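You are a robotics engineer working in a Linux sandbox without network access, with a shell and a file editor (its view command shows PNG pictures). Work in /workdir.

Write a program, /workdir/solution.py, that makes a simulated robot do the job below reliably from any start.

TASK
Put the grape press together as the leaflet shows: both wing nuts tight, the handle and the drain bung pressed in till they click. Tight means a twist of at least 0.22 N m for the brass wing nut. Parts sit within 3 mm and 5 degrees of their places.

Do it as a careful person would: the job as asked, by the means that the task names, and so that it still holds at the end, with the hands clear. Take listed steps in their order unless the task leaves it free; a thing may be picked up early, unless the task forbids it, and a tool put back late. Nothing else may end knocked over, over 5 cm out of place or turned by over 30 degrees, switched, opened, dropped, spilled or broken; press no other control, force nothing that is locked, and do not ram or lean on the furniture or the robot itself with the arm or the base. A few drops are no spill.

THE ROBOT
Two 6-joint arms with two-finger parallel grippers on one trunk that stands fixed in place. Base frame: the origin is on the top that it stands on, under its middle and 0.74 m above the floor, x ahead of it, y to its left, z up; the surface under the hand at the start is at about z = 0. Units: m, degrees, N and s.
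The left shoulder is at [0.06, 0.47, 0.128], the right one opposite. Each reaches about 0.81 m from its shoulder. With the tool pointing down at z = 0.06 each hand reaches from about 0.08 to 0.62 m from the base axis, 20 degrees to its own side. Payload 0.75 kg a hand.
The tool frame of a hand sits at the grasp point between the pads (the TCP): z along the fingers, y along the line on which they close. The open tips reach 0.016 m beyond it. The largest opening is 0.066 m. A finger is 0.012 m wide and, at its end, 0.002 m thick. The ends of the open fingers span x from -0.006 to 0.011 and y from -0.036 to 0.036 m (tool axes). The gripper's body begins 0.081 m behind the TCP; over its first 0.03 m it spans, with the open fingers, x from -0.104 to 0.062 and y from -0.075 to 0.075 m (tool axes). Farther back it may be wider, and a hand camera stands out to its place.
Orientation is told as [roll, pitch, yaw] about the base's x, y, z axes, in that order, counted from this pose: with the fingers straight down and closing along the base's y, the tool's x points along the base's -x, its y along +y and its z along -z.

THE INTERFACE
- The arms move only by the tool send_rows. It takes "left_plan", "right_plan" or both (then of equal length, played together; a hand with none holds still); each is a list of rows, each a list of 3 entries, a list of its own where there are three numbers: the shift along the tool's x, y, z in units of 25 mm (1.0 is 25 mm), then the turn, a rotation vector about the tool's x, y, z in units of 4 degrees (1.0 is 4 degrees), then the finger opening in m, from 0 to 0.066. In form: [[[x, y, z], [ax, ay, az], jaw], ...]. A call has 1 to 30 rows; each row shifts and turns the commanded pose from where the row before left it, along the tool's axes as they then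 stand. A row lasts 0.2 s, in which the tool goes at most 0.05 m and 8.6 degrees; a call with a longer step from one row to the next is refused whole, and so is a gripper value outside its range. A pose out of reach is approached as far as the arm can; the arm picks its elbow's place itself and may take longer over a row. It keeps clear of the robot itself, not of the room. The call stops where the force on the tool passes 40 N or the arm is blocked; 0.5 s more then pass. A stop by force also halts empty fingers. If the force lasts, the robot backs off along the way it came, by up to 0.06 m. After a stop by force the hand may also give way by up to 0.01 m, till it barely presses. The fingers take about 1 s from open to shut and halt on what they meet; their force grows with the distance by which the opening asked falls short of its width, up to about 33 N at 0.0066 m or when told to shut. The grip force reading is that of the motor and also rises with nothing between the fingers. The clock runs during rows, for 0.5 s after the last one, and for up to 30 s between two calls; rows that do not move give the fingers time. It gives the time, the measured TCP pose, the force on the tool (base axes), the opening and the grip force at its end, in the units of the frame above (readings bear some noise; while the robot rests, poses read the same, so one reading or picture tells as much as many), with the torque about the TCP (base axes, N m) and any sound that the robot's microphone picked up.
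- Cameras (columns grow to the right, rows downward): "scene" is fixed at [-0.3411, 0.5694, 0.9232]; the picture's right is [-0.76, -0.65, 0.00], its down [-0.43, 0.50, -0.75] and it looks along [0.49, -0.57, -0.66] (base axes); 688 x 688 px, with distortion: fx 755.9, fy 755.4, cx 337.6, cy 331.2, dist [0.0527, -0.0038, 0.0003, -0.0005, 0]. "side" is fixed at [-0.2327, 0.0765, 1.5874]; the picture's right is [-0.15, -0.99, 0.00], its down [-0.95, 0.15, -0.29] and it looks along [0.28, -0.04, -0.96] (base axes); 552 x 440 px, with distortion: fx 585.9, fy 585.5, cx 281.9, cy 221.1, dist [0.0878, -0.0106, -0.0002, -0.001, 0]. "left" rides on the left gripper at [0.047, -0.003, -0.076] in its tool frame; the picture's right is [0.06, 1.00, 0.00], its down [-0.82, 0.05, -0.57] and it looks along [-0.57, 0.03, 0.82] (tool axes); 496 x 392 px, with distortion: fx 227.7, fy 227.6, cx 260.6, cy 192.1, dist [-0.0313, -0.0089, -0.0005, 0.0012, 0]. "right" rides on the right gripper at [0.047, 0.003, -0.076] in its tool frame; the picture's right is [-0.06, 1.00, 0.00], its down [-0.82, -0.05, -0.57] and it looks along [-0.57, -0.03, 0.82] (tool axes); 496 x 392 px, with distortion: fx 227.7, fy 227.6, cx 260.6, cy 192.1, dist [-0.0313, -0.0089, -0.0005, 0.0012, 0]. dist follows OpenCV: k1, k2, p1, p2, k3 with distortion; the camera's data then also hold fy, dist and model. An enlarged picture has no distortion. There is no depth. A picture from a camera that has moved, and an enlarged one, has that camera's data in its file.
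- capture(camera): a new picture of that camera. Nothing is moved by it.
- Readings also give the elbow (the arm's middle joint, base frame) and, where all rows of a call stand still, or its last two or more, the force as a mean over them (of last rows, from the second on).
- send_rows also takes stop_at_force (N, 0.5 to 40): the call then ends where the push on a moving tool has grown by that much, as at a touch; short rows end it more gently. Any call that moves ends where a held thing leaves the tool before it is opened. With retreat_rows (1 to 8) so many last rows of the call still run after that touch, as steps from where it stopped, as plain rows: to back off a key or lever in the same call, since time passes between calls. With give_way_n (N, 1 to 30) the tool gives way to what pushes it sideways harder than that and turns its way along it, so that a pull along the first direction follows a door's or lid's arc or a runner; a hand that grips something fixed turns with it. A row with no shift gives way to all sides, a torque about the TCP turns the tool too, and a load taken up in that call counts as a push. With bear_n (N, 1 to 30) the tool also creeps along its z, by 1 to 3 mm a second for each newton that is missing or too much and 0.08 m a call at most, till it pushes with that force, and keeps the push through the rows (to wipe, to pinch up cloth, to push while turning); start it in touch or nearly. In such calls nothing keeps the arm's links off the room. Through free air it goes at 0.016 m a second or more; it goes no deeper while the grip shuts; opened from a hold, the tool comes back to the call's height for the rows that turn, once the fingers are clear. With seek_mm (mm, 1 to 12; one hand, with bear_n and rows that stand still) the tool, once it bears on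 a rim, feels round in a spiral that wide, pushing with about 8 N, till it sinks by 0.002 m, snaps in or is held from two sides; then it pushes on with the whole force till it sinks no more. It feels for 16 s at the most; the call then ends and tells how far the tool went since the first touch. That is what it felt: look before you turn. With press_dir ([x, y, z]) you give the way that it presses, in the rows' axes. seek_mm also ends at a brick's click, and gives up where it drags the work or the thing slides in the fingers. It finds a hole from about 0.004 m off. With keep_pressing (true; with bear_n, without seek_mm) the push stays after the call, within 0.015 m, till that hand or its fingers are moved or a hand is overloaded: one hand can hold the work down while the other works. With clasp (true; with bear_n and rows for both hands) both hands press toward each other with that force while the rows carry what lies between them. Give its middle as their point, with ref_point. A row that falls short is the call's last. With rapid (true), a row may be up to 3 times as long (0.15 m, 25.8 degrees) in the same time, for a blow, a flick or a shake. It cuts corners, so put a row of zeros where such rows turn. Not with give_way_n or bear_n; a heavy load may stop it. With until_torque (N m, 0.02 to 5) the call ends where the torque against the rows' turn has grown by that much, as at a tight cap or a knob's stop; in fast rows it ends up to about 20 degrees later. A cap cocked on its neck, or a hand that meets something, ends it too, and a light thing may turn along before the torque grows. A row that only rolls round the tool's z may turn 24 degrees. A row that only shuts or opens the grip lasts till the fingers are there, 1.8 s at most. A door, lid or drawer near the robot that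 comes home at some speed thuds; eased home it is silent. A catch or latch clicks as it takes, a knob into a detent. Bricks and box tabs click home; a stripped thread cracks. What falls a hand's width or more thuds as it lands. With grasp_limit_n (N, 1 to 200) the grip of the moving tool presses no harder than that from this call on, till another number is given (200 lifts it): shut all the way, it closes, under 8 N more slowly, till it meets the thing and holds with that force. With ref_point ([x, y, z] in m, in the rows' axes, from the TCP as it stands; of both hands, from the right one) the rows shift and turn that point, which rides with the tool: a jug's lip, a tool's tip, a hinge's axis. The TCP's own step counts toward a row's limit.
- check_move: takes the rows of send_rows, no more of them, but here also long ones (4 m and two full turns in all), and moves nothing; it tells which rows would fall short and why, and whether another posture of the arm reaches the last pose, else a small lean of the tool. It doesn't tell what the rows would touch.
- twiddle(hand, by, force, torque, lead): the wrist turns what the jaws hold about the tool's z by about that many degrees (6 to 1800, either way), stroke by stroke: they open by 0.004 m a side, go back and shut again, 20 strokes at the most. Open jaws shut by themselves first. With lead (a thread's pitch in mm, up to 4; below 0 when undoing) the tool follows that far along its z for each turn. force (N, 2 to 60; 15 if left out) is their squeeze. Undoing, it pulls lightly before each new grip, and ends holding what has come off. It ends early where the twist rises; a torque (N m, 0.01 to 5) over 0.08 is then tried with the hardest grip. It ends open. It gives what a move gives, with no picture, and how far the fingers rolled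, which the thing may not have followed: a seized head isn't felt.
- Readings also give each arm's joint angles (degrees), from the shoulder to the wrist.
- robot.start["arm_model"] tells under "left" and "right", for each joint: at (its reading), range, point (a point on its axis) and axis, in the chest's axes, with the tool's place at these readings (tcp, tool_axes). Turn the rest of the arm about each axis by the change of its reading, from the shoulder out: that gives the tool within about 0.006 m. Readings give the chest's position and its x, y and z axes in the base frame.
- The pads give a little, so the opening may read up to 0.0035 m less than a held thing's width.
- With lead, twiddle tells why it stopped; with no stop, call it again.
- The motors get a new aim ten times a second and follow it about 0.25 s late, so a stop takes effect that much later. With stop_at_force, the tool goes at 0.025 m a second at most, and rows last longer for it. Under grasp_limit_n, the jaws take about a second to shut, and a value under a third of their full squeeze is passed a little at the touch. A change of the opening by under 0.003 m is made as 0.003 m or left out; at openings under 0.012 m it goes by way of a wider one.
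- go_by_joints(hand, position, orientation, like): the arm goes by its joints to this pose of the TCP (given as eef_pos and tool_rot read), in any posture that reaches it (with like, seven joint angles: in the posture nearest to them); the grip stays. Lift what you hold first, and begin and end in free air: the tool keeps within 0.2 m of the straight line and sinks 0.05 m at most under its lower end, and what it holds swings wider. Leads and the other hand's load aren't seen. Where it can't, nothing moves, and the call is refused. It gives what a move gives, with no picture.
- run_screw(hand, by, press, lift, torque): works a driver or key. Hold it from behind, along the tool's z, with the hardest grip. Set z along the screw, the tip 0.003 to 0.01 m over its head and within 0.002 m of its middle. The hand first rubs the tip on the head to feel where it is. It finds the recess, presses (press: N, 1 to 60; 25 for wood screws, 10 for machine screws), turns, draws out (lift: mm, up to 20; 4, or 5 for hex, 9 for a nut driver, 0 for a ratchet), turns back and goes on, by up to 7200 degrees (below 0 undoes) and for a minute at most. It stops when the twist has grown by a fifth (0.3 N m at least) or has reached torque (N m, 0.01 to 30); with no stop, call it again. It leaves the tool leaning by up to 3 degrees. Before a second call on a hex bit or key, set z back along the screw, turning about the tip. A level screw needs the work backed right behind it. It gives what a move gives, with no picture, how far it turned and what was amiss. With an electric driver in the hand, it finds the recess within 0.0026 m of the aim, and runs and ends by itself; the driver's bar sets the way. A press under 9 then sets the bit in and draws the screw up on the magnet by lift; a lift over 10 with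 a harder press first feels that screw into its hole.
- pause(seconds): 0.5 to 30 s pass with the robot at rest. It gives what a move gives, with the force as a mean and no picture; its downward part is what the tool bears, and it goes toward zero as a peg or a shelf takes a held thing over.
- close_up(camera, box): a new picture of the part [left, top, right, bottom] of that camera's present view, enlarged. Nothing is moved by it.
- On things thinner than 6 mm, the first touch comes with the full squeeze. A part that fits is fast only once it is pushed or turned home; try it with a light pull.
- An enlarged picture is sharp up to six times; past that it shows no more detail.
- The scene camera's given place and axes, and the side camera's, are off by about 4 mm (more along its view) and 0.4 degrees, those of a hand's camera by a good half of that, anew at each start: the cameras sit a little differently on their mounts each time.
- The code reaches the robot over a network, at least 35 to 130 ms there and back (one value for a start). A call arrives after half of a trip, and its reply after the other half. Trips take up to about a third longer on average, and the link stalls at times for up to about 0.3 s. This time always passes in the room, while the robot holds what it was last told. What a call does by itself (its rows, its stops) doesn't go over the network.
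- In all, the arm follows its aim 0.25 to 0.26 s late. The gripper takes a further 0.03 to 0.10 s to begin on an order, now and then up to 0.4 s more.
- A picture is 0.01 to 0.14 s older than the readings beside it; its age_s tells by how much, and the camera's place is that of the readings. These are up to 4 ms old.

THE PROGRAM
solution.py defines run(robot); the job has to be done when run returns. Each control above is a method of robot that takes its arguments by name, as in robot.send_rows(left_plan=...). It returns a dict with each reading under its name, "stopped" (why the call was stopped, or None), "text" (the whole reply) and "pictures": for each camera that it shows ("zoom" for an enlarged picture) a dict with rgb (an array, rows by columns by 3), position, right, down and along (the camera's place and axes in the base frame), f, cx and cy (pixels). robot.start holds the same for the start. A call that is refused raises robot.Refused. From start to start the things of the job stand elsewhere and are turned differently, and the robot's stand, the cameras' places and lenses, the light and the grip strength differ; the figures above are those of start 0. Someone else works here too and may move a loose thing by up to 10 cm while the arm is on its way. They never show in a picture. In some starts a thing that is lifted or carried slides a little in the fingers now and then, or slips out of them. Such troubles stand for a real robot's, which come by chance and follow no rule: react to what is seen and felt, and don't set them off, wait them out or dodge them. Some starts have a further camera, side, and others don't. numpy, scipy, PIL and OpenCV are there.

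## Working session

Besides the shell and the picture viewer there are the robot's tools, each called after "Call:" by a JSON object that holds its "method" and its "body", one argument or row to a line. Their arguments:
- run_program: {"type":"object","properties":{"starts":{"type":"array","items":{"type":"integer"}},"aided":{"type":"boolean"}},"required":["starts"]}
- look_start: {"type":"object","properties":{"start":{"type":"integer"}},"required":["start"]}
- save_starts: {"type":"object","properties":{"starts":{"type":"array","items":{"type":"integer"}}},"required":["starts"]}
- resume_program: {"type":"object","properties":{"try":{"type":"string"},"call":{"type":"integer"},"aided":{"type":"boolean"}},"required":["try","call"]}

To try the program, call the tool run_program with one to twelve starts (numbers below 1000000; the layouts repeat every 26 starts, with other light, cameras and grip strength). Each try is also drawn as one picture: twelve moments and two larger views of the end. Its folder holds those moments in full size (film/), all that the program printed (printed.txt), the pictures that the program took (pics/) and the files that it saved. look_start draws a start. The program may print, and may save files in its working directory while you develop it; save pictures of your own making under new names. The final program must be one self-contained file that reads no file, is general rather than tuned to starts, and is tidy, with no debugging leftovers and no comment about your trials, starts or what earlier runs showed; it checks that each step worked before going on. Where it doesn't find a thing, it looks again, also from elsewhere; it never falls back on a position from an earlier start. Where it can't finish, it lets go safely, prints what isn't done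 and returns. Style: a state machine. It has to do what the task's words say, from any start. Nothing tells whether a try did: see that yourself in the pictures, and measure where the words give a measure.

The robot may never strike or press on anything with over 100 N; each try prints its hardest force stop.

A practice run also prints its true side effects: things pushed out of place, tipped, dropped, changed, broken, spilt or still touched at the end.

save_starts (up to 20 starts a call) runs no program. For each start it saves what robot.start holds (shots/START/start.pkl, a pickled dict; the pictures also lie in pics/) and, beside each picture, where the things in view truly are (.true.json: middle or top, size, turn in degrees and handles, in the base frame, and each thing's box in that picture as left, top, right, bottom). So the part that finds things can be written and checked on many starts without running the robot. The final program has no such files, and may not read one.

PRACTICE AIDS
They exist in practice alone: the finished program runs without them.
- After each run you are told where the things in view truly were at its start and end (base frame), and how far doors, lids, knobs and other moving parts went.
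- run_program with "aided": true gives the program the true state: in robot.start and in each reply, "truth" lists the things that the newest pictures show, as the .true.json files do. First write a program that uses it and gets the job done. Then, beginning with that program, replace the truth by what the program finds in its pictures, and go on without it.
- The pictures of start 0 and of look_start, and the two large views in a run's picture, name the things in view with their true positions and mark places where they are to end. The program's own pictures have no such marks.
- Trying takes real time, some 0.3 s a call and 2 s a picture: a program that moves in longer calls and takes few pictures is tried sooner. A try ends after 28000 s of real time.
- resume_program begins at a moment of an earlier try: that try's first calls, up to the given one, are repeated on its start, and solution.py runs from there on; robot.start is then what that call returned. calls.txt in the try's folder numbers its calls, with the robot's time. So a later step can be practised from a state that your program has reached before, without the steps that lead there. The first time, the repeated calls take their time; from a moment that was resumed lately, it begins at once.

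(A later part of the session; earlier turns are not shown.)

```bash
cd /workdir && cat src/c_parts.py
```

```text
# ---------------------------------------------------------------- the parts (sizes in mm)

POST_Y, SLOT_RADIUS, DECK_Z = 94.0, 58.0, 30.1
SLEEVE_Z, SHOULDER_Z, STUD_Z = 62.0, 158.3, 188.0
DRAIN_X, SPOUT_Z = -106.0, 21.7
SLOT_ANGLES = [(15 + 30 * k) * DEG for k in range(12)]
STAVE_LENGTH, SLOT_FLOOR_Z, RACK_FLOOR_Z = 115.7, 12.0, 8.0
BAR_Z, SPINDLE_Z, SQUARE_Z = 39.0, 73.0, 87.0
POCKETS = [(x, y) for x in (-46, 0, 46) for y in (-26, 26)]
PINCH, TIP = np.array([3.0, 0, 10.0]), np.array([2.2, 0, 16.0])
X, Y, Z = np.eye(3)


class Grip:
    """The tool's pose in a part's frame, with the part's width there and the opening that clears it.

    `cost` rates the grip, and `fits` tells whether it is firm enough to fit the part with, or only to carry it.
    """

    def __init__(self, point, closing, along, tilt, width, opening, cost=0.0, fits=True, pinch=PINCH):
        axes = np.stack([np.cross(closing, along), closing, along], 1) @ rot_y(-tilt * DEG)
        self.T, self.pinch = pose(np.asarray(point) * MM, axes) @ pose(-pinch * MM), pinch * MM
        self.width, self.opening, self.cost, self.fits = width * MM, opening * MM, cost, fits
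        self.release, self.mass = min(self.opening, self.width + 9 * MM), 0.0
        self.widths = max(1 * MM, self.width - 4.5 * MM), self.width + 2 * MM

    def at(self, T):
        """The same grip with the tool at another pose."""
        grip = copy.copy(self)
        grip.T = T
        return grip


class RoughGrip(Grip):
    """A grip at a slant, for a small part in an awkward place.  The part may turn as the fingers shut."""

    def __init__(self, point, closing, along, tilt, width, opening, cost, pinch=PINCH + 2.5 * Z):
        super().__init__(point, closing, along, tilt, width, opening, cost, False, pinch)
        self.widths = 3 * MM, self.opening - 4 * MM


def presses(height, x=0, tilts=(-15, -8, 0, 8, 15, 25, 35)):
    """Ways to set the shut fingertips on a part's top; leaning, they touch it with one corner."""
    return [Grip((x, 0, height), closing, -Z, tilt, 0, 0, abs(tilt) / 30, pinch=TIP + X * 5 * np.sign(tilt))
            for closing in ((X, Y, -X, -Y) if x else (X, Y)) for tilt in tilts]


class Kind:
    """A sort of thing: its looks, its bulk, the poses it rests in and the ways to hold it.

    `turns` tells how often it looks the same in one turn about its z axis; 0 stands for round.
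    After a fall it may also lie in one of the ways `fallen`: turned about its x axis, and rolled about its z axis.
    Each of the `set_downs`, best first, names a resting pose and the angle by which it is tipped from that when let go.
    """

    def __init__(self, name, pieces, solids, turns, rests=(np.eye(4),), mass=0.0, centre_z=0.0, grips=(),
                 fallen=(), set_downs=((0, 0),), presses=()):
        self.name, self.mesh, self.solids, self.turns, self.rests = name, in_mm(*pieces), solids, turns, list(rests)
        self.mass, self.centre, self.grips, self.presses = mass, Z * centre_z * MM, grips, presses
        self.all_rests = self.rests + [self.lying(rot_x(pitch * DEG) @ rot_z(roll * DEG)) for pitch, roll in fallen]
        self.set_downs = [(self.all_rests[k], self.tipped(self.all_rests[k], rot_x(angle * DEG))) for k, angle in set_downs]
        for grip in grips:
            grip.mass = mass
        a, b = (self.mesh.corners[self.mesh.edges[:, k]] for k in (0, 1))
        points = np.vstack([np.linspace(u, v, 2 + int(norm(v - u) / 0.007)) for u, v in zip(a, b)])
        points = points[np.argsort(-np.linalg.norm(points - self.centre, axis=1))]
        points = points[np.unique(np.round(points / 0.007), axis=0, return_index=True)[1]]
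        self.balls = np.column_stack([points, np.zeros(len(points))])
        self.radius = float(np.linalg.norm(points - self.centre, axis=1).max())

    def lying(self, R):
        return pose((*-R[:2] @ self.centre, -(self.mesh.corners @ R[2]).min()), R)

    def tipped(self, rest, R):
        """The turn R about the edge on which the part then stands, in the part's own frame."""
        corners = place(rest, self.mesh.corners)
        edge = corners[np.argmin(corners @ R[2])] * (0, 1, 1)
        return inverse(rest) @ pose(edge, R) @ pose(-edge) @ rest

    def alike(self, T):
        """The poses that cannot be told from T."""
        count = self.turns or 24
        if not self.turns and abs(T[2, 2]) < 0.7:
            T = T @ flat_pose(0, 0, math.atan2(T[2, 1], T[2, 0]))
        return [T @ flat_pose(0, 0, 2 * math.pi * k / count) for k in range(count)]


def around(count):
    return [rot_z(2 * math.pi * k / count) @ X for k in range(count)]


def base_kind():
    pieces = [lathe([(81.5, 0), (81.5, 20.2), (79.5, 20.2), (79.5, 7.2), (60, 7.2), (60, 0)], RED, 48, closed=True),
              lathe([(72.8, 5), (72.8, DECK_Z)], RED, 12),
              block(43, 32, 0, SPOUT_Z, RED).moved((-100.5, 0, 0)),
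              hole(circle(5.1, SPOUT_Z, 16) + (DRAIN_X, 0, 0), RED)]
    slot = hole(oblong(12.1, 23.2, DECK_Z) + (SLOT_RADIUS, 0, 0), RED)
    pieces += [slot.moved(R=rot_z(a)) for a in SLOT_ANGLES]
    solids = [tube(81.5, 0, 21), tube(72, 0, DECK_Z), box(43, 32, 0, SPOUT_Z, (-100.5, 0)), box(37, 261, 0, 12)]
    for side in (1, -1):
        post = joined(lathe([(9.7, 5), (9.7, SLEEVE_Z)], RED, 16), lathe([(6, 57), (6, SHOULDER_Z)], STEEL, 16),
                      lathe([(4, 155), (4, STUD_Z - 1), (3, STUD_Z)], STEEL, 16))
        pieces += [post.moved((0, side * POST_Y, 0)), block(37, 60.6, 0, 11.3, RED).moved((0, side * 100.3, 0))]
        solids += [tube(r, 0, z, at=(0, side * POST_Y)) for r, z in ((9.7, SLEEVE_Z), (6, SHOULDER_Z), (4, STUD_Z))]
    return Kind("base", pieces, solids, 1)


def stave_kind():
    grips = [Grip((0, 0, STAVE_LENGTH - 8), closing, -Z, tilt, width, width + 14, cost + abs(tilt - 8) / 40)
             for closing, width, cost in ((X, 12, 0), (Y, 23, 0.4)) for tilt in (-8, 0, 8, 16, 24, 32)]
    grips += [Grip((0, 0, STAVE_LENGTH - depth), closing, -Z, tilt, width, width + 14, 0.5, False, PINCH + short * Z)
              for closing, width, short in ((X, 12, 2), (Y, 23, 4.2)) for tilt, depth in ((50, 12), (70, 25), (90, 35), (-60, 20))]
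    rings = [oblong(9.2, 20.2, 0, 0.05), oblong(12, 23, 2.2, 1.4), oblong(12, 23, STAVE_LENGTH - 1.4, 1.4),
             oblong(9.2, 20.2, STAVE_LENGTH, 0.05)]
    lying = pose((-58 * MM, 0, 6 * MM), rot_y(90 * DEG)), pose((0, 58 * MM, 11.5 * MM), rot_x(90 * DEG))
    return Kind("stave", [loft(rings, OAK)], [box(12, 23, 0, STAVE_LENGTH)], 2, (np.eye(4), *lying),
                mass=0.025, centre_z=STAVE_LENGTH / 2, grips=grips, set_downs=((0, 0), (1, 0), (2, 0)),
                presses=presses(STAVE_LENGTH))


def rack_kind(full):
    pieces = [block(136, 97, 0, RACK_FLOOR_Z, OAK)] + [block(29.7, 36.8, 4, 28, OAK).moved((*at, 0)) for at in POCKETS]
    if full:
        pieces += [block(12, 23, RACK_FLOOR_Z, RACK_FLOOR_Z + STAVE_LENGTH, OAK, 1.5).moved((*at, 0)) for at in POCKETS]
    return Kind("rack", pieces, [box(136, 97, 0, RACK_FLOOR_Z), box(122, 89, 0, 28)], 2, centre_z=40 if full else 14)


def hoop_kind():
    pieces = [lathe([(69.5, 0), (69.5, 16), (66, 16), (66, 0)], BLACK, 48, closed=True)]
    for side in (1, -1):
        pieces += [block(40, 26, 0, 16, BLACK).moved((side * 88, 0, 0)), hole(circle(6.7, 16, 16) + (side * POST_Y, 0, 0), BLACK)]
    grips = [Grip((87, 0, 14), closing, -Z, tilt, 42, 56, abs(tilt - 5) / 40) for closing in (X, -X) for tilt in (0, 15, 30, 42)]
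    by_the_ear = [Grip((101, 0, 11), -Y * np.sign(tilt), -Z, tilt, 26, 40, abs(tilt) / 60) for tilt in (28, 38, 48, 58, -45, -55, -65)]
    return Kind("eared hoop", pieces, [tube(69.5, 0, 16, 66), box(40, 26, 0, 16, (88, 0)), box(40, 26, 0, 16, (-88, 0))],
                2, mass=0.15, centre_z=8, grips=grips, presses=by_the_ear)


def top_kind():
    pieces = [lathe([(69.5, 0), (69.5, 19), (54.6, 19), (54.6, 16), (66, 16), (66, 0)], TIN, 48, closed=True)]
    grips = [Grip((62, 0, 18), closing, -Z, tilt, 15, 31, abs(tilt - 10) / 40) for closing in (X, -X) for tilt in (0, 12, 24)]
    return Kind("top hoop", pieces, [tube(69.5, 0, 19, 66), tube(69.5, 16, 19, 54.6)], 0,
                mass=0.12, centre_z=12, grips=grips, presses=presses(19, 62))


def follower_kind():
    pieces = [lathe([(47.5, 0), (50.5, 3), (50.5, 14)], OAK, 48), lathe([(15, 5), (15, 83.6)], OAK),
              lathe([(11, 80), (11, 84)], STEEL)]
    grips = [Grip((0, 0, 73), Y, -Z, tilt, 30, 46, abs(tilt - 8) / 40) for tilt in (-10, 0, 10, 20, 30, 40)]
    grips += [Grip((0, 0, 58), Y, -Z, tilt, 30, 46, 1, False) for tilt in (-85, -72, 72, 85)]
    return Kind("follower", pieces, [tube(50.5, 0, 14), tube(15, 0, 84)], 0, mass=0.12, centre_z=25, grips=grips,
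                fallen=[(117, 0)], set_downs=((0, 0), (0, 38), (1, 0)), presses=presses(84))


def beam_kind():
    pieces = [block(220, 26, BAR_Z, BAR_Z + 16, RED), lathe([(17, 35), (17, 59), (14.5, 62)], RED),
              lathe([(7.5, 0), (7.5, SPINDLE_Z)], STEEL, 16), block(10, 10, 60, SQUARE_Z, STEEL)]
    pieces += [hole(circle(4.4, BAR_Z + 16, 16) + (side * POST_Y, 0, 0), RED) for side in (1, -1)]
    grips = [Grip((0, 0, 50), Y, -Z, tilt, 34, 52, abs(tilt - 10) / 40, False) for tilt in (-10, 0, 10, 20, 30, 40)]
    grips += [Grip((0, 0, SPINDLE_Z + 9.4 + abs(tilt) / 13), X, -Z, tilt, 10, 26, abs(tilt - 5) / 40)
              for tilt in (-10, 0, 10, 20, 30, 40, 50)]
    grips += [Grip((0, 0, SPINDLE_Z + 7), X, -Z, tilt, 10, 26, 1, False) for tilt in (-45, 55)]
    grips += [Grip((0, 0, 23), X, -Z, tilt, 15, 31, 3, False) for tilt in (-102, 102)]
    return Kind("beam", pieces, [box(220, 26, BAR_Z, BAR_Z + 16), tube(17, 35, 62), tube(8, 0, SQUARE_Z)], 2,
                (np.eye(4), pose(Z * 12 * MM)), mass=0.3, centre_z=46, grips=grips, fallen=[(90, 0)],
                set_downs=((0, 0), (2, 0)), presses=presses(BAR_Z + 16, 72))


def nut_kind():
    wing = [(8.5, 1), (16, 4.1), (20.3, 13), (19.4, 21.1), (12.9, 22.1), (8.5, 10.9)]
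    wing = loft([np.array([(x, y, z) for x, z in wing]) for y in (2.2, -2.2)], BRASS)
    pieces = [lathe([(9.3, 0), (9.3, 11)], BRASS), hole(circle(4.2, 11, 12), BRASS), wing, wing.moved(R=rot_z(math.pi))]
    grips = [Grip((0, 0, 13), X, -Z, tilt, 40.4, 54, cost, pinch=11.5 * Z)
             for tilt, cost in ((0, 0), (4, 1), (-4, 1), (12, 2.2), (20, 3), (-12, 2.2), (-20, 3))]
    grips += [Grip((0, 0, 15), X, -Z, tilt, 40.4, 56, 1, False) for tilt in (-30, 30)]
    grips += [Grip((0, 0, 7.5), Y, -Z, tilt, 18.6, 30, 0.5, False, PINCH + 3.5 * Z) for tilt in (0, 20, -25)]
    grips += [RoughGrip((0, 0, height), rot_z(side * slant * DEG) @ X, -Z, tilt, width, width + 14, cost)
              for slant, height, width, cost in ((13, 14, 40, 1.5), (34, 8.5, 34, 3), (56, 8, 22, 2), (73, 8, 19, 1.5))
              for side in (1, -1) for tilt in (0, -30, 30)]
    grips += [Grip((0, 0, 10.5), X, -Z, tilt, 40.4, 54, 1, False, PINCH + 2 * Z) for tilt in (-150, -120, -78, 76, 86, 120, 150)]
    grips += [RoughGrip((0, 0, 15), rot_z(slant * DEG) @ X, -Z, tilt, 40, 54, 2, PINCH + Z * (1.3 if abs(tilt) < 80 else -1))
              for slant in (17, -17) for tilt in (-90, -66, -54, 54, 66, 90)]
    return Kind("wing nut", pieces, [tube(9.3, 0, 11), box(40.4, 4.4, 3, 22)], 2, mass=0.03, centre_z=9, grips=grips,
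                fallen=[(90, 19), (90, -19), (123, 0), (180, 0)], set_downs=((0, 0), (0, 30), (1, 0), (2, 0), (3, 0)))


def handle_kind():
    barrel = lathe([(5.3, 8), (8.2, 20), (9.2, 44.1), (7.2, 52.3), (3.1, 54.3)], OAK, 16)
    pieces = [loft([oblong(23.8, 23.8, 0), oblong(23.8, 23.8, 27.8), oblong(20.2, 20.2, 30)], BLACK),
              hole(oblong(10.5, 10.5, 0), BLACK).moved(R=rot_x(math.pi))]
    pieces += [barrel.moved((0, 0, 19.8), rot_y(side * 90 * DEG)) for side in (1, -1)]
    grips = [Grip((0, 0, 14), Y, -Z, tilt, 24, 40, abs(tilt - 5) / 40) for tilt in (-10, 0, 10, 20, 30)]
    grips += [Grip((end * 30, 0, 19.8), rot_x(roll * DEG) @ Z * end * side, rot_x(roll * DEG) @ -Y, tilt * side, 16.8, 26,
                   abs(tilt) / 60, False, PINCH + 2.5 * Z)
              for end in (1, -1) for side in (1, -1) for roll, tilt in ((20, 0), (18, 12), (0, 0), (0, 25))]
    grips += [Grip((0, 0, 4), X, -Z, tilt, 24, 36, 0.5, False, PINCH + 2.5 * Z) for tilt in (-145, -132, 132, 145)]
    return Kind("handle", pieces, [box(24, 24, 0, 30), box(108, 17, 11, 29)], 2,
                (np.eye(4), pose((0, 18 * MM, 12 * MM), rot_x(90 * DEG))), mass=0.08, centre_z=18, grips=grips,
                fallen=[(180, 0)], set_downs=((0, 18), (1, 0)), presses=presses(30))


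def bung_kind():
    pieces = [lathe([(9, 12), (9, 30), (7, 32)], OAK), lathe([(4, 0), (5, 2.2), (5, 14)], OAK, 16)]
    grips = [Grip((0, 0, 25), Y, -Z, tilt, 18, 34, cost, True, PINCH + 3.5 * Z)
             for tilt, cost in ((-45, 0), (-38, 0), (-55, 0.4), (30, 1.2), (38, 1.5), (48, 2.5))]
    grips += [Grip((0, 0, 22), Y, -Z, tilt, 18, 32, 0.3, False, PINCH + 2 * Z) for tilt in (-140, -120, -90, -65, 60, 90, 115, 132)]
    grips += [RoughGrip((0, 0, height), rot_x(side * slant * DEG) @ Y, X, tilt, width, width + 16, cost)
              for slant, height, width, cost in ((20, 22, 23, 1.5), (42, 22, 27, 3), (68, 18, 32, 3), (90, 16, 32, 1.5))
              for side in (1, -1) for tilt in (0, -30, 30)]
    return Kind("bung", pieces, [tube(9, 12, 32), tube(5, 0, 12)], 0,
                (pose((-20 * MM, 0, 9 * MM), rot_y(90 * DEG)),), mass=0.005, centre_z=20, grips=grips, fallen=[(0, 0), (180, 0)],
                presses=presses(32, tilts=(-35, -25, -12, 0, 12, 25)))


def cradle_kind():
    pieces = [block(164, 52, 0, 6, OAK)]
    for x in (66, -66):
        pieces += [block(20, 44, 3, 48, OAK).moved((x, 0, 0))] + [block(20, 8, 45, 54, OAK).moved((x, y, 0)) for y in (18, -18)]
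    return Kind("cradle", pieces, [box(164, 52, 0, 6), box(20, 44, 0, 54, (66, 0)), box(20, 44, 0, 54, (-66, 0))], 2, centre_z=20)


def leaflet_kind():
    slope = pose(R=rot_y(28 * DEG))
    return Kind("leaflet", [block(2, 421, 0, 292, PAPER).moved(R=slope[:3, :3])],
                [box(40, 431, 0, 297, (15, 0)).moved(slope), box(160, 431, 0, 30, (80, 0))], 1, centre_z=100)


BASE, STAVE, RACK, FULL_RACK, HOOP, TOP = base_kind(), stave_kind(), rack_kind(False), rack_kind(True), hoop_kind(), top_kind()
FOLLOWER, BEAM, NUT, HANDLE, BUNG, CRADLE = follower_kind(), beam_kind(), nut_kind(), handle_kind(), bung_kind(), cradle_kind()
LEAFLET = leaflet_kind()
BLOCK = Kind("block", [block(40, 40, 0, 20, OAK), hole(circle(5.3, 20, 16), OAK)], [box(40, 40, 0, 20)], 4, centre_z=10)


class Seat:
    """A place in the press: the part's pose in the base's frame, and the heights over it at which the part may catch.

    Where a part is not put all the way down in one go, the first stretch ends at the height `free`.
    It is brought to a halt `over` the first of those heights.
    """

    def __init__(self, name, kind, x, y, z, yaw, gates, free=None, over=8):
        self.name, self.kind, self.T = name, kind, flat_pose(x * MM, y * MM, yaw, z * MM)
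        self.slide = 0.0 if free is None else (free - z) * MM
        self.gates = [(gate - z) * MM - self.slide for gate in gates]
        self.clicks = kind in (HANDLE, BUNG)
        self.lift = self.gates[0] + over * MM

    def way_down(self, home):
        """Poses at which the part may stop on its way to the pose `home`, from the top down."""
        return [raised(home, z) for z in np.arange(0, self.slide + self.gates[0] + MM, 0.012)[::-1]]


STAVE_TOP_Z, BEAM_Z = SLOT_FLOOR_Z + STAVE_LENGTH, SHOULDER_Z - BAR_Z
SLOTS = [Seat(f"stave {k + 1}", STAVE, SLOT_RADIUS * math.cos(a), SLOT_RADIUS * math.sin(a), SLOT_FLOOR_Z, a, [DECK_Z])
         for k, a in enumerate(np.take(SLOT_ANGLES, [2, 3, 8, 9, 1, 4, 7, 10, 0, 5, 6, 11]))]
HOOP_SEAT = Seat("eared hoop", HOOP, 0, 0, SLEEVE_Z, 90 * DEG, [STUD_Z, SHOULDER_Z, STAVE_TOP_Z], STAVE_TOP_Z - 5)
TOP_SEAT = Seat("top hoop", TOP, 0, 0, STAVE_TOP_Z - 16, 0, [STAVE_TOP_Z], STAVE_TOP_Z - 8)
FOLLOWER_SEAT = Seat("follower", FOLLOWER, 0, 0, DECK_Z, 0, [STAVE_TOP_Z + 3])
BEAM_SEAT = Seat("beam", BEAM, 0, 0, BEAM_Z, 90 * DEG, [STUD_Z - BAR_Z - 0.5])
NUT_SEATS = [Seat(f"{hand} wing nut", NUT, 0, side * POST_Y, SHOULDER_Z + 16.5, 0, [STUD_Z], STUD_Z - 6.5, over=6)
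             for hand, side in zip(HANDS, (1, -1))]
HANDLE_SEAT = Seat("handle", HANDLE, 0, 0, BEAM_Z + SPINDLE_Z, 90 * DEG, [BEAM_Z + SQUARE_Z])
BUNG_SEAT = Seat("bung", BUNG, DRAIN_X, 0, SPOUT_Z - 9.7, 0, [SPOUT_Z], over=20)


class Thing:
    """One thing on the bench, in a hand or in the press."""

    def __init__(self, kind, T):
        self.kind, self.T, self.seat, self.checked = kind, T, None, None
        self.failures, self.missed = Counter(), 0

    @property
    def centre(self):
        return place(self.T, self.kind.centre)

    def solids(self, T=None):
        return [solid.moved(self.T if T is None else T) for solid in self.kind.solids]
```

```bash
cd /workdir && cat src/j_hands.py src/h_cell.py
```

```text
# ---------------------------------------------------------------- taking, carrying and leaving things

class Setback(Exception):
    """A step did not go as planned."""


class Hands(Planner):
    """The moves that all steps share.  One arm works at a time while the other waits at home."""

    def __init__(self, robot):
        super().__init__(robot)
        self.held = self.hold = self.holder = None

    def balls(self, arm):
        return carried_balls(self.held.kind, self.hold, arm.width) if self.holder is arm else hand_balls(arm.jaw)

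    def route(self, arm, q):
        path = any_path(arm, arm.q, q, self.balls(arm), self.solids(self.held))
        if path is None:
            raise Setback("no free path")
        return path

    def travel(self, arm, path):
        room = path_gaps(arm, path, self.balls(arm), self.solids(self.held))
        arm.shed_drift()
        arm.follow(path, np.clip(room / 0.025, 0.25, 1.0))

    def room_for_jaw(self, arm, jaw):
        sweep = np.vstack([hand_balls(width) for width in np.linspace(arm.jaw, jaw, 5)])
        return path_gaps(arm, [arm.q], sweep, self.solids(), 0.03)[0]

    def go(self, arm, q, jaw=None):
        """Goes to a posture; the empty fingers take a new opening first, where they have the room."""
        if jaw is not None and abs(jaw - arm.jaw) > 1 * MM:
            if self.room_for_jaw(arm, jaw) < 6 * MM:
                for path in ways_out(arm, arm.q, self.balls(arm), self.solids())[:1]:
                    self.travel(arm, path)
            if self.room_for_jaw(arm, jaw) < 0.02:
                arm.set_jaw(jaw)
            arm.jaw = jaw
        self.travel(arm, self.route(arm, q))

    def open_to_look(self, arm):
        """Opens shut fingers, which hide what is under them, as far as there is room."""
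        if arm.jaw < 0.02:
            arm.set_jaw(next((jaw for jaw in (0.04, 0.03) if self.room_for_jaw(arm, jaw) > 3 * MM), 0.02))

    def move(self, arm, q, jaw=None):
        for other in self.arms:
            if other is not arm and np.abs(other.q - self.home(other)).max() > 5 * DEG:
                self.arm = other
                self.go(other, self.home(other), OPEN)
        self.arm = arm
        self.go(arm, q, jaw)

    def line(self, arm, T, speed=0.3, **options):
        path = arm.straight(arm.q, T, 0.005)
        if path is None:
            raise Setback("out of reach")
        arm.follow(path, speed, **options)

    def back_off(self, arm, direction):
        """Draws the hand back in a straight line, as far as it has room and reach for."""
        for length in (0.04, 0.02, 0.008):
            path = arm.straight(arm.q, shifted(arm.tool, direction * length), 0.005)
            if path is not None:
                room = path_gaps(arm, path, self.balls(arm), self.solids(self.held))
                if room[-1] > min(room[0], 5 * MM) - 1 * MM:
                    return arm.follow(path, 0.3, learn=False)

    # looking closely

    def close_photo(self, arm, points, margin):
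        """An enlarged picture around some points."""
        local = place(inverse(arm.camera(arm.reading)), points)
        uv, size = arm.lens.pixels(local), arm.lens.size
        pad = margin * arm.lens.f[0] / max(0.05, local[:, 2].mean())
        low, high = np.clip(uv.min(0) - pad, 0, size), np.clip(uv.max(0) + pad, 0, size)
        half = size / 2 * max(0.2, ((high - low) / size).max())
        if half[0] > 0.42 * size[0]:
            return arm.photo()
        centre = np.clip((low + high) / 2, half, size - half)
        return arm.photo(np.r_[centre - half, centre + half])

    def sight(self, arm, thing, shift, lean, depth, others=(), enough=0.52):
        """Fits a resting thing in a close picture; where it shows badly, more widely and from other poses too."""
        kind, fits = thing.kind, []
        picture = self.close_photo(arm, place(thing.T, kind.balls[:, :3]), 3 * shift * MM)
        view = self.view(picture, self.blockers(thing))
        cov = spread((shift, shift, depth), (lean, lean, max(1.5, 0.04 * shift / kind.radius)))

        def fit_at(T, scale):
            return find_pose(kind.mesh, T, about(cov * scale ** 2, T[:3, 3] - place(T, kind.centre)), [view])
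        starts = [thing.T] if thing.T[2, 2] > 0.7 else [thing.T, spun(thing.T, thing.centre, math.pi)]
        fit = max((fit_at(T, 1) for T in starts), key=lambda fit: fit.share)
        if fit.share < enough:
            fits = [fit_at(T, 2) for T in [thing.T, *others]]
        best = max([fit] + fits, key=lambda other: other.share)
        if best.share < 0.52 and (kind is NUT or kind is BUNG and abs(best.T[2, 2]) < 0.7):
            angles = np.arange(20, 180 if abs(best.T[2, 2]) > 0.7 else 360, 20) * DEG
            fits += [fit_at(spun(best.T, thing.centre, angle), 2) for angle in angles]
        LOG('refit', kind.name, f6(offset(thing.T, fit.T)), fit.share, fit.count, *[round(f.share, 2) for f in fits])  #D
        fit = max([fit] + [other for other in fits if other.count > 40], key=lambda other: other.share + 0.07 * (other is fit))
        SHOW('refit ' + kind.name, view, (kind.mesh, fit.T))  #D
        return fit

    def refit(self, arm, thing, shift=4.0, lean=0.8, depth=1.2, others=(), least=0.3):
        """Measures anew where a resting thing is."""
        fit = self.sight(arm, thing, shift, lean, depth, others)
        if fit.share < least or fit.count < 40:
            thing.missed += 1
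            if thing.seat is None or thing.missed > 2:
                self.lose(thing, thing.centre)
            raise Setback(f"the {thing.kind.name} is not where it was")
        thing.T, thing.missed = fit.T, 0

    def lose(self, thing, near):
        """Notes that a thing has to be looked for, first of all near a point."""
        if thing is self.held:
            self.held = self.holder = self.arm.load = None
        self.things.remove(thing)
        thing.seat, thing.missed = None, 0
        self.lost.append((thing, near))

    def see_hold(self, arm):
        """Measures how the held thing sits in the fingers; it may have slid, or swung about the line between them."""
        kind, best = self.held.kind, None
        picture = self.close_photo(arm, place(arm.tool @ self.hold, kind.balls[:, :3]), 0.012)
        view, tool = self.view(picture, self.blockers(self.held)), arm.forward(picture.reading + arm.offsets)
        droop = np.r_[0, 0, 0, np.cross(place(self.hold, kind.centre) - PINCH * MM, tool[2, :3])] * 4 * DEG / 0.07
        for swing, scale in [(0, 1), (0, 3)] + [(sign * swing, 2) for swing in (15, 30, 45, 65, 85) for sign in (1, -1)]:
            hold = pose(PINCH * MM, rot_y(swing * DEG)) @ pose(-PINCH * MM) @ self.hold
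            cov = spread((2 * scale, 0.7, 2 * scale), (1.5, 4 * scale, 1.5)) + np.outer(droop, droop)
            cov = turned(about(cov, hold[:3, 3] - PINCH * MM), tool[:3, :3])
            fit = find_pose(kind.mesh, tool @ hold, cov, [view], 2 + scale, 1500 * scale)
            LOG('hold', kind.name, f6(offset(self.hold, inverse(tool) @ fit.T)), fit.share, fit.count, 'w', arm.width * 1e3)  #D
            if best is None or fit.share > best.share + 0.05 and fit.count > 40:
                best = fit
            if best.share > (0.38 if scale == 3 else 0.5):
                break
        SHOW('hold ' + kind.name, view, (kind.mesh, best.T))  #D
        if best.share < 0.35 or best.count < 40:
            raise Setback(f"the {kind.name} has slipped")
        self.hold = inverse(tool) @ best.T

    def open_view(self, arm, path):
        """The index of the last posture on a path at which nothing hides the held thing from the camera."""
        points = place(inverse(arm.mount) @ self.hold, self.held.kind.balls[:, :3])
        points = points[arm.lens.inside(arm.lens.pixels(points)) & (points[:, 2] > 0.02)]
        hiding = []
        for q in path:
            view = View(arm.lens, arm.forward(q) @ arm.mount, self.blockers(self.held))
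            hiding.append(hidden(points * (1 + 0.03 / np.linalg.norm(points, axis=1, keepdims=True)), view.blockers).sum())
        return len(path) - 1 - int(np.argmin(hiding[::-1]))

    def see_press(self, arm, spot=None):
        """The base's pose as this arm finds it, all over or closely around a spot; the beam shows it too, once it is on."""
        picture, calibration = arm.photo() if spot is None else self.close_photo(arm, spot[None], 0.03), self.calibration
        beams = [beam for beam in self.all(BEAM) if beam.seat]
        mesh = joined(BASE.mesh, *[BEAM.mesh.moved(BEAM_SEAT.T[:3, 3], BEAM_SEAT.T[:3, :3]) for _ in beams])
        blockers = self.blockers(self.base, self.held, *beams)
        if self.holder is arm:
            blockers.append((self.held.kind.mesh, arm.tool @ self.hold))
        view, prior = self.view(picture, blockers), calibration.base
        fit = find_pose(mesh, prior, calibration.doubt(arm, picture.reading) + spread(0.8, 0.15), [view], 2, 300)
        LOG('base', f6(offset(prior, fit.T)), fit.share, fit.count, 'sd', f6(np.sqrt(np.diag(fit.cov))))  #D
        SHOW('base', view, (mesh, fit.T))  #D
        return fit.T if fit.share > 0.4 and fit.count > 60 else prior

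    # taking and leaving

    def grasp(self, arm, thing, grip, stop):
        self.move(arm, stop.back, grip.opening)
        self.refit(arm, thing, others=[flat_pose(*thing.centre[:2], yaw_of(thing.T) + angle) @ rest
                                       for rest in thing.kind.rests for angle in (0, math.pi) if thing.kind is HANDLE])
        thing.T = min(thing.kind.alike(thing.T), key=lambda T: norm(offset(T, stop.T)[3:]))
        if not thing.kind.turns:
            thing.T = thing.T @ flat_pose(0, 0, yaw_of(inverse(thing.T) @ stop.T))
        if norm(offset(thing.T, stop.T)[3:]) > 20 * DEG:
            raise Setback(f"the {thing.kind.name} lies another way")
        tool = thing.T @ grip.T
        arm.settle(tool @ pose(-Z * BACK_OFF), tolerance=1.5 * MM, tries=1)
        self.line(arm, tool)
        LOG('at', f6(offset(tool, arm.tool)), 'q', arm.q / DEG)  #D
        if arm.settle(tool, tolerance=0.8 * MM, height=0.7) > 3 * MM:
            raise Setback(f"the hand does not get to the {thing.kind.name}")
        before = arm.tool
        arm.set_jaw(0)
        LOG('shut', f6(offset(tool, arm.tool)), arm.width * 1e3, arm.reply[arm.hand + '_finger_force'])  #D
        if not grip.widths[0] < arm.width < grip.widths[1]:
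            raise Setback(f"the fingers missed the {thing.kind.name}")
        hold = inverse(before) @ thing.T
        pinched = place(grip.T, PINCH * MM)
        hold[1, 3] -= place(hold, pinched)[1]
        self.held, self.hold, self.holder, arm.dropped = thing, hold, arm, False
        arm.load = thing.kind.mass, place(hold, thing.kind.centre)
        self.line(arm, raised(arm.tool, LIFT))

    def posture_for(self, arm, T, q):
        """The posture near q that puts the held thing at the pose T."""
        found = arm.posture_near(T @ inverse(self.hold), q)
        if found is None:
            raise Setback("out of reach")
        return found

    def bring(self, arm, T, speed, **options):
        """Moves the held thing straight to the pose T, and tells how far above that it has stayed."""
        self.line(arm, T @ inverse(self.hold), speed, **options)
        return self.height_over(arm, T)

    def height_over(self, arm, T):
        """How far the held thing's highest point is above where the pose T puts it."""
        points = self.held.kind.balls[:, :3]
        return (place(arm.tool @ self.hold, points) - place(T, points))[:, 2].max()

    def let_go(self, arm, opening, back_off=BACK_OFF):
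        self.held.T = arm.tool @ self.hold
        self.held = self.holder = arm.load = None
        arm.follow([arm.q, arm.q], learn=False, relax=False)
        arm.set_jaw(opening)
        path = arm.straight(arm.q, arm.tool @ pose(-Z * back_off), 0.005)
        if path is None:
            self.back_off(arm, UP)
        elif back_off:
            arm.follow(path, 0.4)

# ---------------------------------------------------------------- the work cell

STAND = [tube(54, 0, 90), tube(36, 0, 700)] + [tube(r, 0, z, at=(60, y)) for y in (470, -470)
                                                for r, z in ((106, 22), (78, 90), (62, 180))]
GUARDED = [tube(r, 0, z, at=(60, y)) for y in (470, -470) for r, z in ((113, 90), (40, 200))] + [tube(60, 0, 700)]
UNSEEN = [box(2000, 2000, 0, 195), box(400, 2000, 0, 265, at=(690, 0))]
SURVEY_SPOTS = np.array([(x, side * y) for side in (1, -1) for x, y in
                         ((0.2, 0.64), (0.43, 0.56), (0.22, 0.36), (0.44, 0.3), (0.1, 0.16), (0.36, 0.06))])


class Cell:
    """Both arms, their cameras, and what they have seen of the bench."""

    def __init__(self, robot):
        self.robot = robot
        self.arms = [Arm(robot, hand) for hand in HANDS]
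        self.fixed_cameras = [name for name in robot.start["pictures"] if name not in HANDS]
        self.calibration, self.pictures, self.things, self.lost = None, [], [], []

    def home(self, arm):
        return np.array([-8 * arm.side, -22, 88, 0, 105, -8 * arm.side]) * DEG

    def view(self, picture, blockers=()):
        arm = picture.arm
        if arm is None:
            return View(picture, picture.camera, blockers)
        tool = arm.forward(picture.reading + arm.offsets)
        return View(picture, tool @ arm.mount, arm.fingers(tool, picture.width) + list(blockers))

    def fixed_photo(self, name):
        return Picture(self.robot.capture(camera=name)["pictures"][name])

    def go_high(self, arm, q):
        path = free_path(arm, arm.q, q, OPEN_HAND, self.solids() + UNSEEN)
        if path is not None:
            arm.follow(path)
        return path is not None

    def high_viewpoints(self, arm, target, distances, **options):
        found = viewpoints(arm, target, distances, **options)
        clear = path_gaps(arm, found, OPEN_HAND, self.solids() + UNSEEN, 0.04)
        return [q for q, gap in zip(found, clear) if gap > 0.03]

    def rise(self):
        for arm in self.arms:
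            for top in (0.29, 0.26, 0.23):
                path = arm.straight(arm.q, raised(arm.tool, max(0.005, top - arm.tool[2, 3])))
                if path is not None:
                    arm.follow(path, learn=False)
                    break
            arm.read_mount()

    def hover(self, arm, target):
        """Takes the hand high above a point, so that its camera looks down on it; tells whether it got there."""
        def cost(q):
            ray = unit(target - arm.camera(q - arm.offsets)[:3, 3])
            return travel_time(arm, arm.q, q) + 6 * (1 + ray[2])
        return any(self.go_high(arm, q) for q in sorted(self.high_viewpoints(arm, target, (0.36, 0.42), aside=-22 * DEG), key=cost))

    def survey(self, targets):
        """Pictures of places on the bench, each by the nearer arm, and those of the fixed cameras."""
        for arm in self.arms:
            for x, y in targets:
                if (y >= 0) == (arm.side > 0) and self.hover(arm, np.array([x, y, 0])):
                    self.pictures.append(arm.photo())
            self.go_high(arm, self.home(arm))
        self.pictures += [self.fixed_photo(name) for name in self.fixed_cameras]

    def find_base(self):
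        views = [self.view(picture) for picture in self.pictures]
        fits = []
        for group in [views] + [[view] for view in views]:
            for score, T in Survey(group).places(BASE, np.eye(4), 1):
                if score > 0.35:
                    fits += [(find_pose(BASE.mesh, T, spread((10, 10, 6), (2, 2, 5)), [view]), view) for view in group[:1]]
        fit, view = max(fits, key=lambda pair: pair[0].share * min(1, pair[0].count / 250)
                        + 0.2 * (pair[1].picture.arm is None))
        self.calibration = Calibration(self.arms, flat_pose(*fit.T[:2, 3], yaw_of(fit.T)))
        for arm in self.arms:
            self.calibration.add_fingers(arm, [picture for picture in self.pictures if picture.arm is arm])
        return fit

    def sight_base(self, picture, blockers=(), least=0.42):
        """Fits the base in a hand camera's picture and, if it shows well, improves the calibration."""
        calibration = self.calibration
        doubt = calibration.doubt(picture.arm, picture.reading)
        wide = np.trace(doubt[:3, :3]) > (5 * MM) ** 2
        fit = find_pose(BASE.mesh, calibration.base, doubt + spread(1.5, 0.5), [self.view(picture, blockers)],
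                        tries=4 if wide else 1, samples=5000 if wide else 300)
        good = fit.share > least and fit.count > 150
        if good:
            calibration.add(picture.arm, picture.reading, fit)
        return fit if good else None

    def calibrate(self, arm, wanted=7):
        calibration, seen = self.calibration, 0
        options = self.high_viewpoints(arm, calibration.base[:3, 3] + UP * 0.03, (0.3, 0.34))
        noise = np.linalg.inv(spread((0.3, 0.3, 0.8), 0.25))

        def worth(q):
            gain = np.linalg.slogdet(np.eye(6) + noise @ calibration.doubt(arm, q - arm.offsets))[1]
            time = travel_time(arm, arm.q, q)
            return (gain if seen else 0) - 0.35 * time - 0.05 * time ** 2
        while options and seen < wanted:
            q = options.pop(int(np.argmax([worth(q) for q in options])))
            if arm.allows(q) and self.go_high(arm, q):
                self.pictures.append(arm.photo())
                seen += self.sight_base(self.pictures[-1]) is not None
        return seen

    def find_things(self):
        survey = Survey([self.view(picture) for picture in self.pictures])
        self.base = Thing(BASE, self.calibration.base)
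        self.things = [self.base]
        survey.explain(BASE.mesh, self.base.T)
        for kind in (LEAFLET, FULL_RACK, FULL_RACK, BEAM, FOLLOWER, HOOP, TOP, CRADLE, HANDLE, BLOCK, NUT, NUT, BUNG):
            score, T = survey.find(kind, kind.rests)[0]
            LOG('find', kind.name, score)  #D
            if score > (0.2 if kind.grips else 0.3):
                survey.explain(kind.mesh, T)
                self.things.append(Thing(RACK if kind is FULL_RACK else kind, T))
                if kind is FULL_RACK:
                    self.things += [Thing(STAVE, T @ pose(np.r_[at, RACK_FLOOR_Z] * MM)) for at in POCKETS]
            elif kind.grips:
                self.lost.append((Thing(kind, np.eye(4)), None))
        self.pictures = []

    def all(self, kind):
        return [thing for thing in self.things if thing.kind is kind]

    def loose(self, kind):
        return [thing for thing in self.all(kind) if thing.seat is None]

    def solids(self, *without):
        return STAND + [solid for thing in self.things if thing not in without for solid in thing.solids()]

    def blockers(self, *without):
        return [(thing.kind.mesh, thing.T) for thing in self.things if thing not in without]
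```

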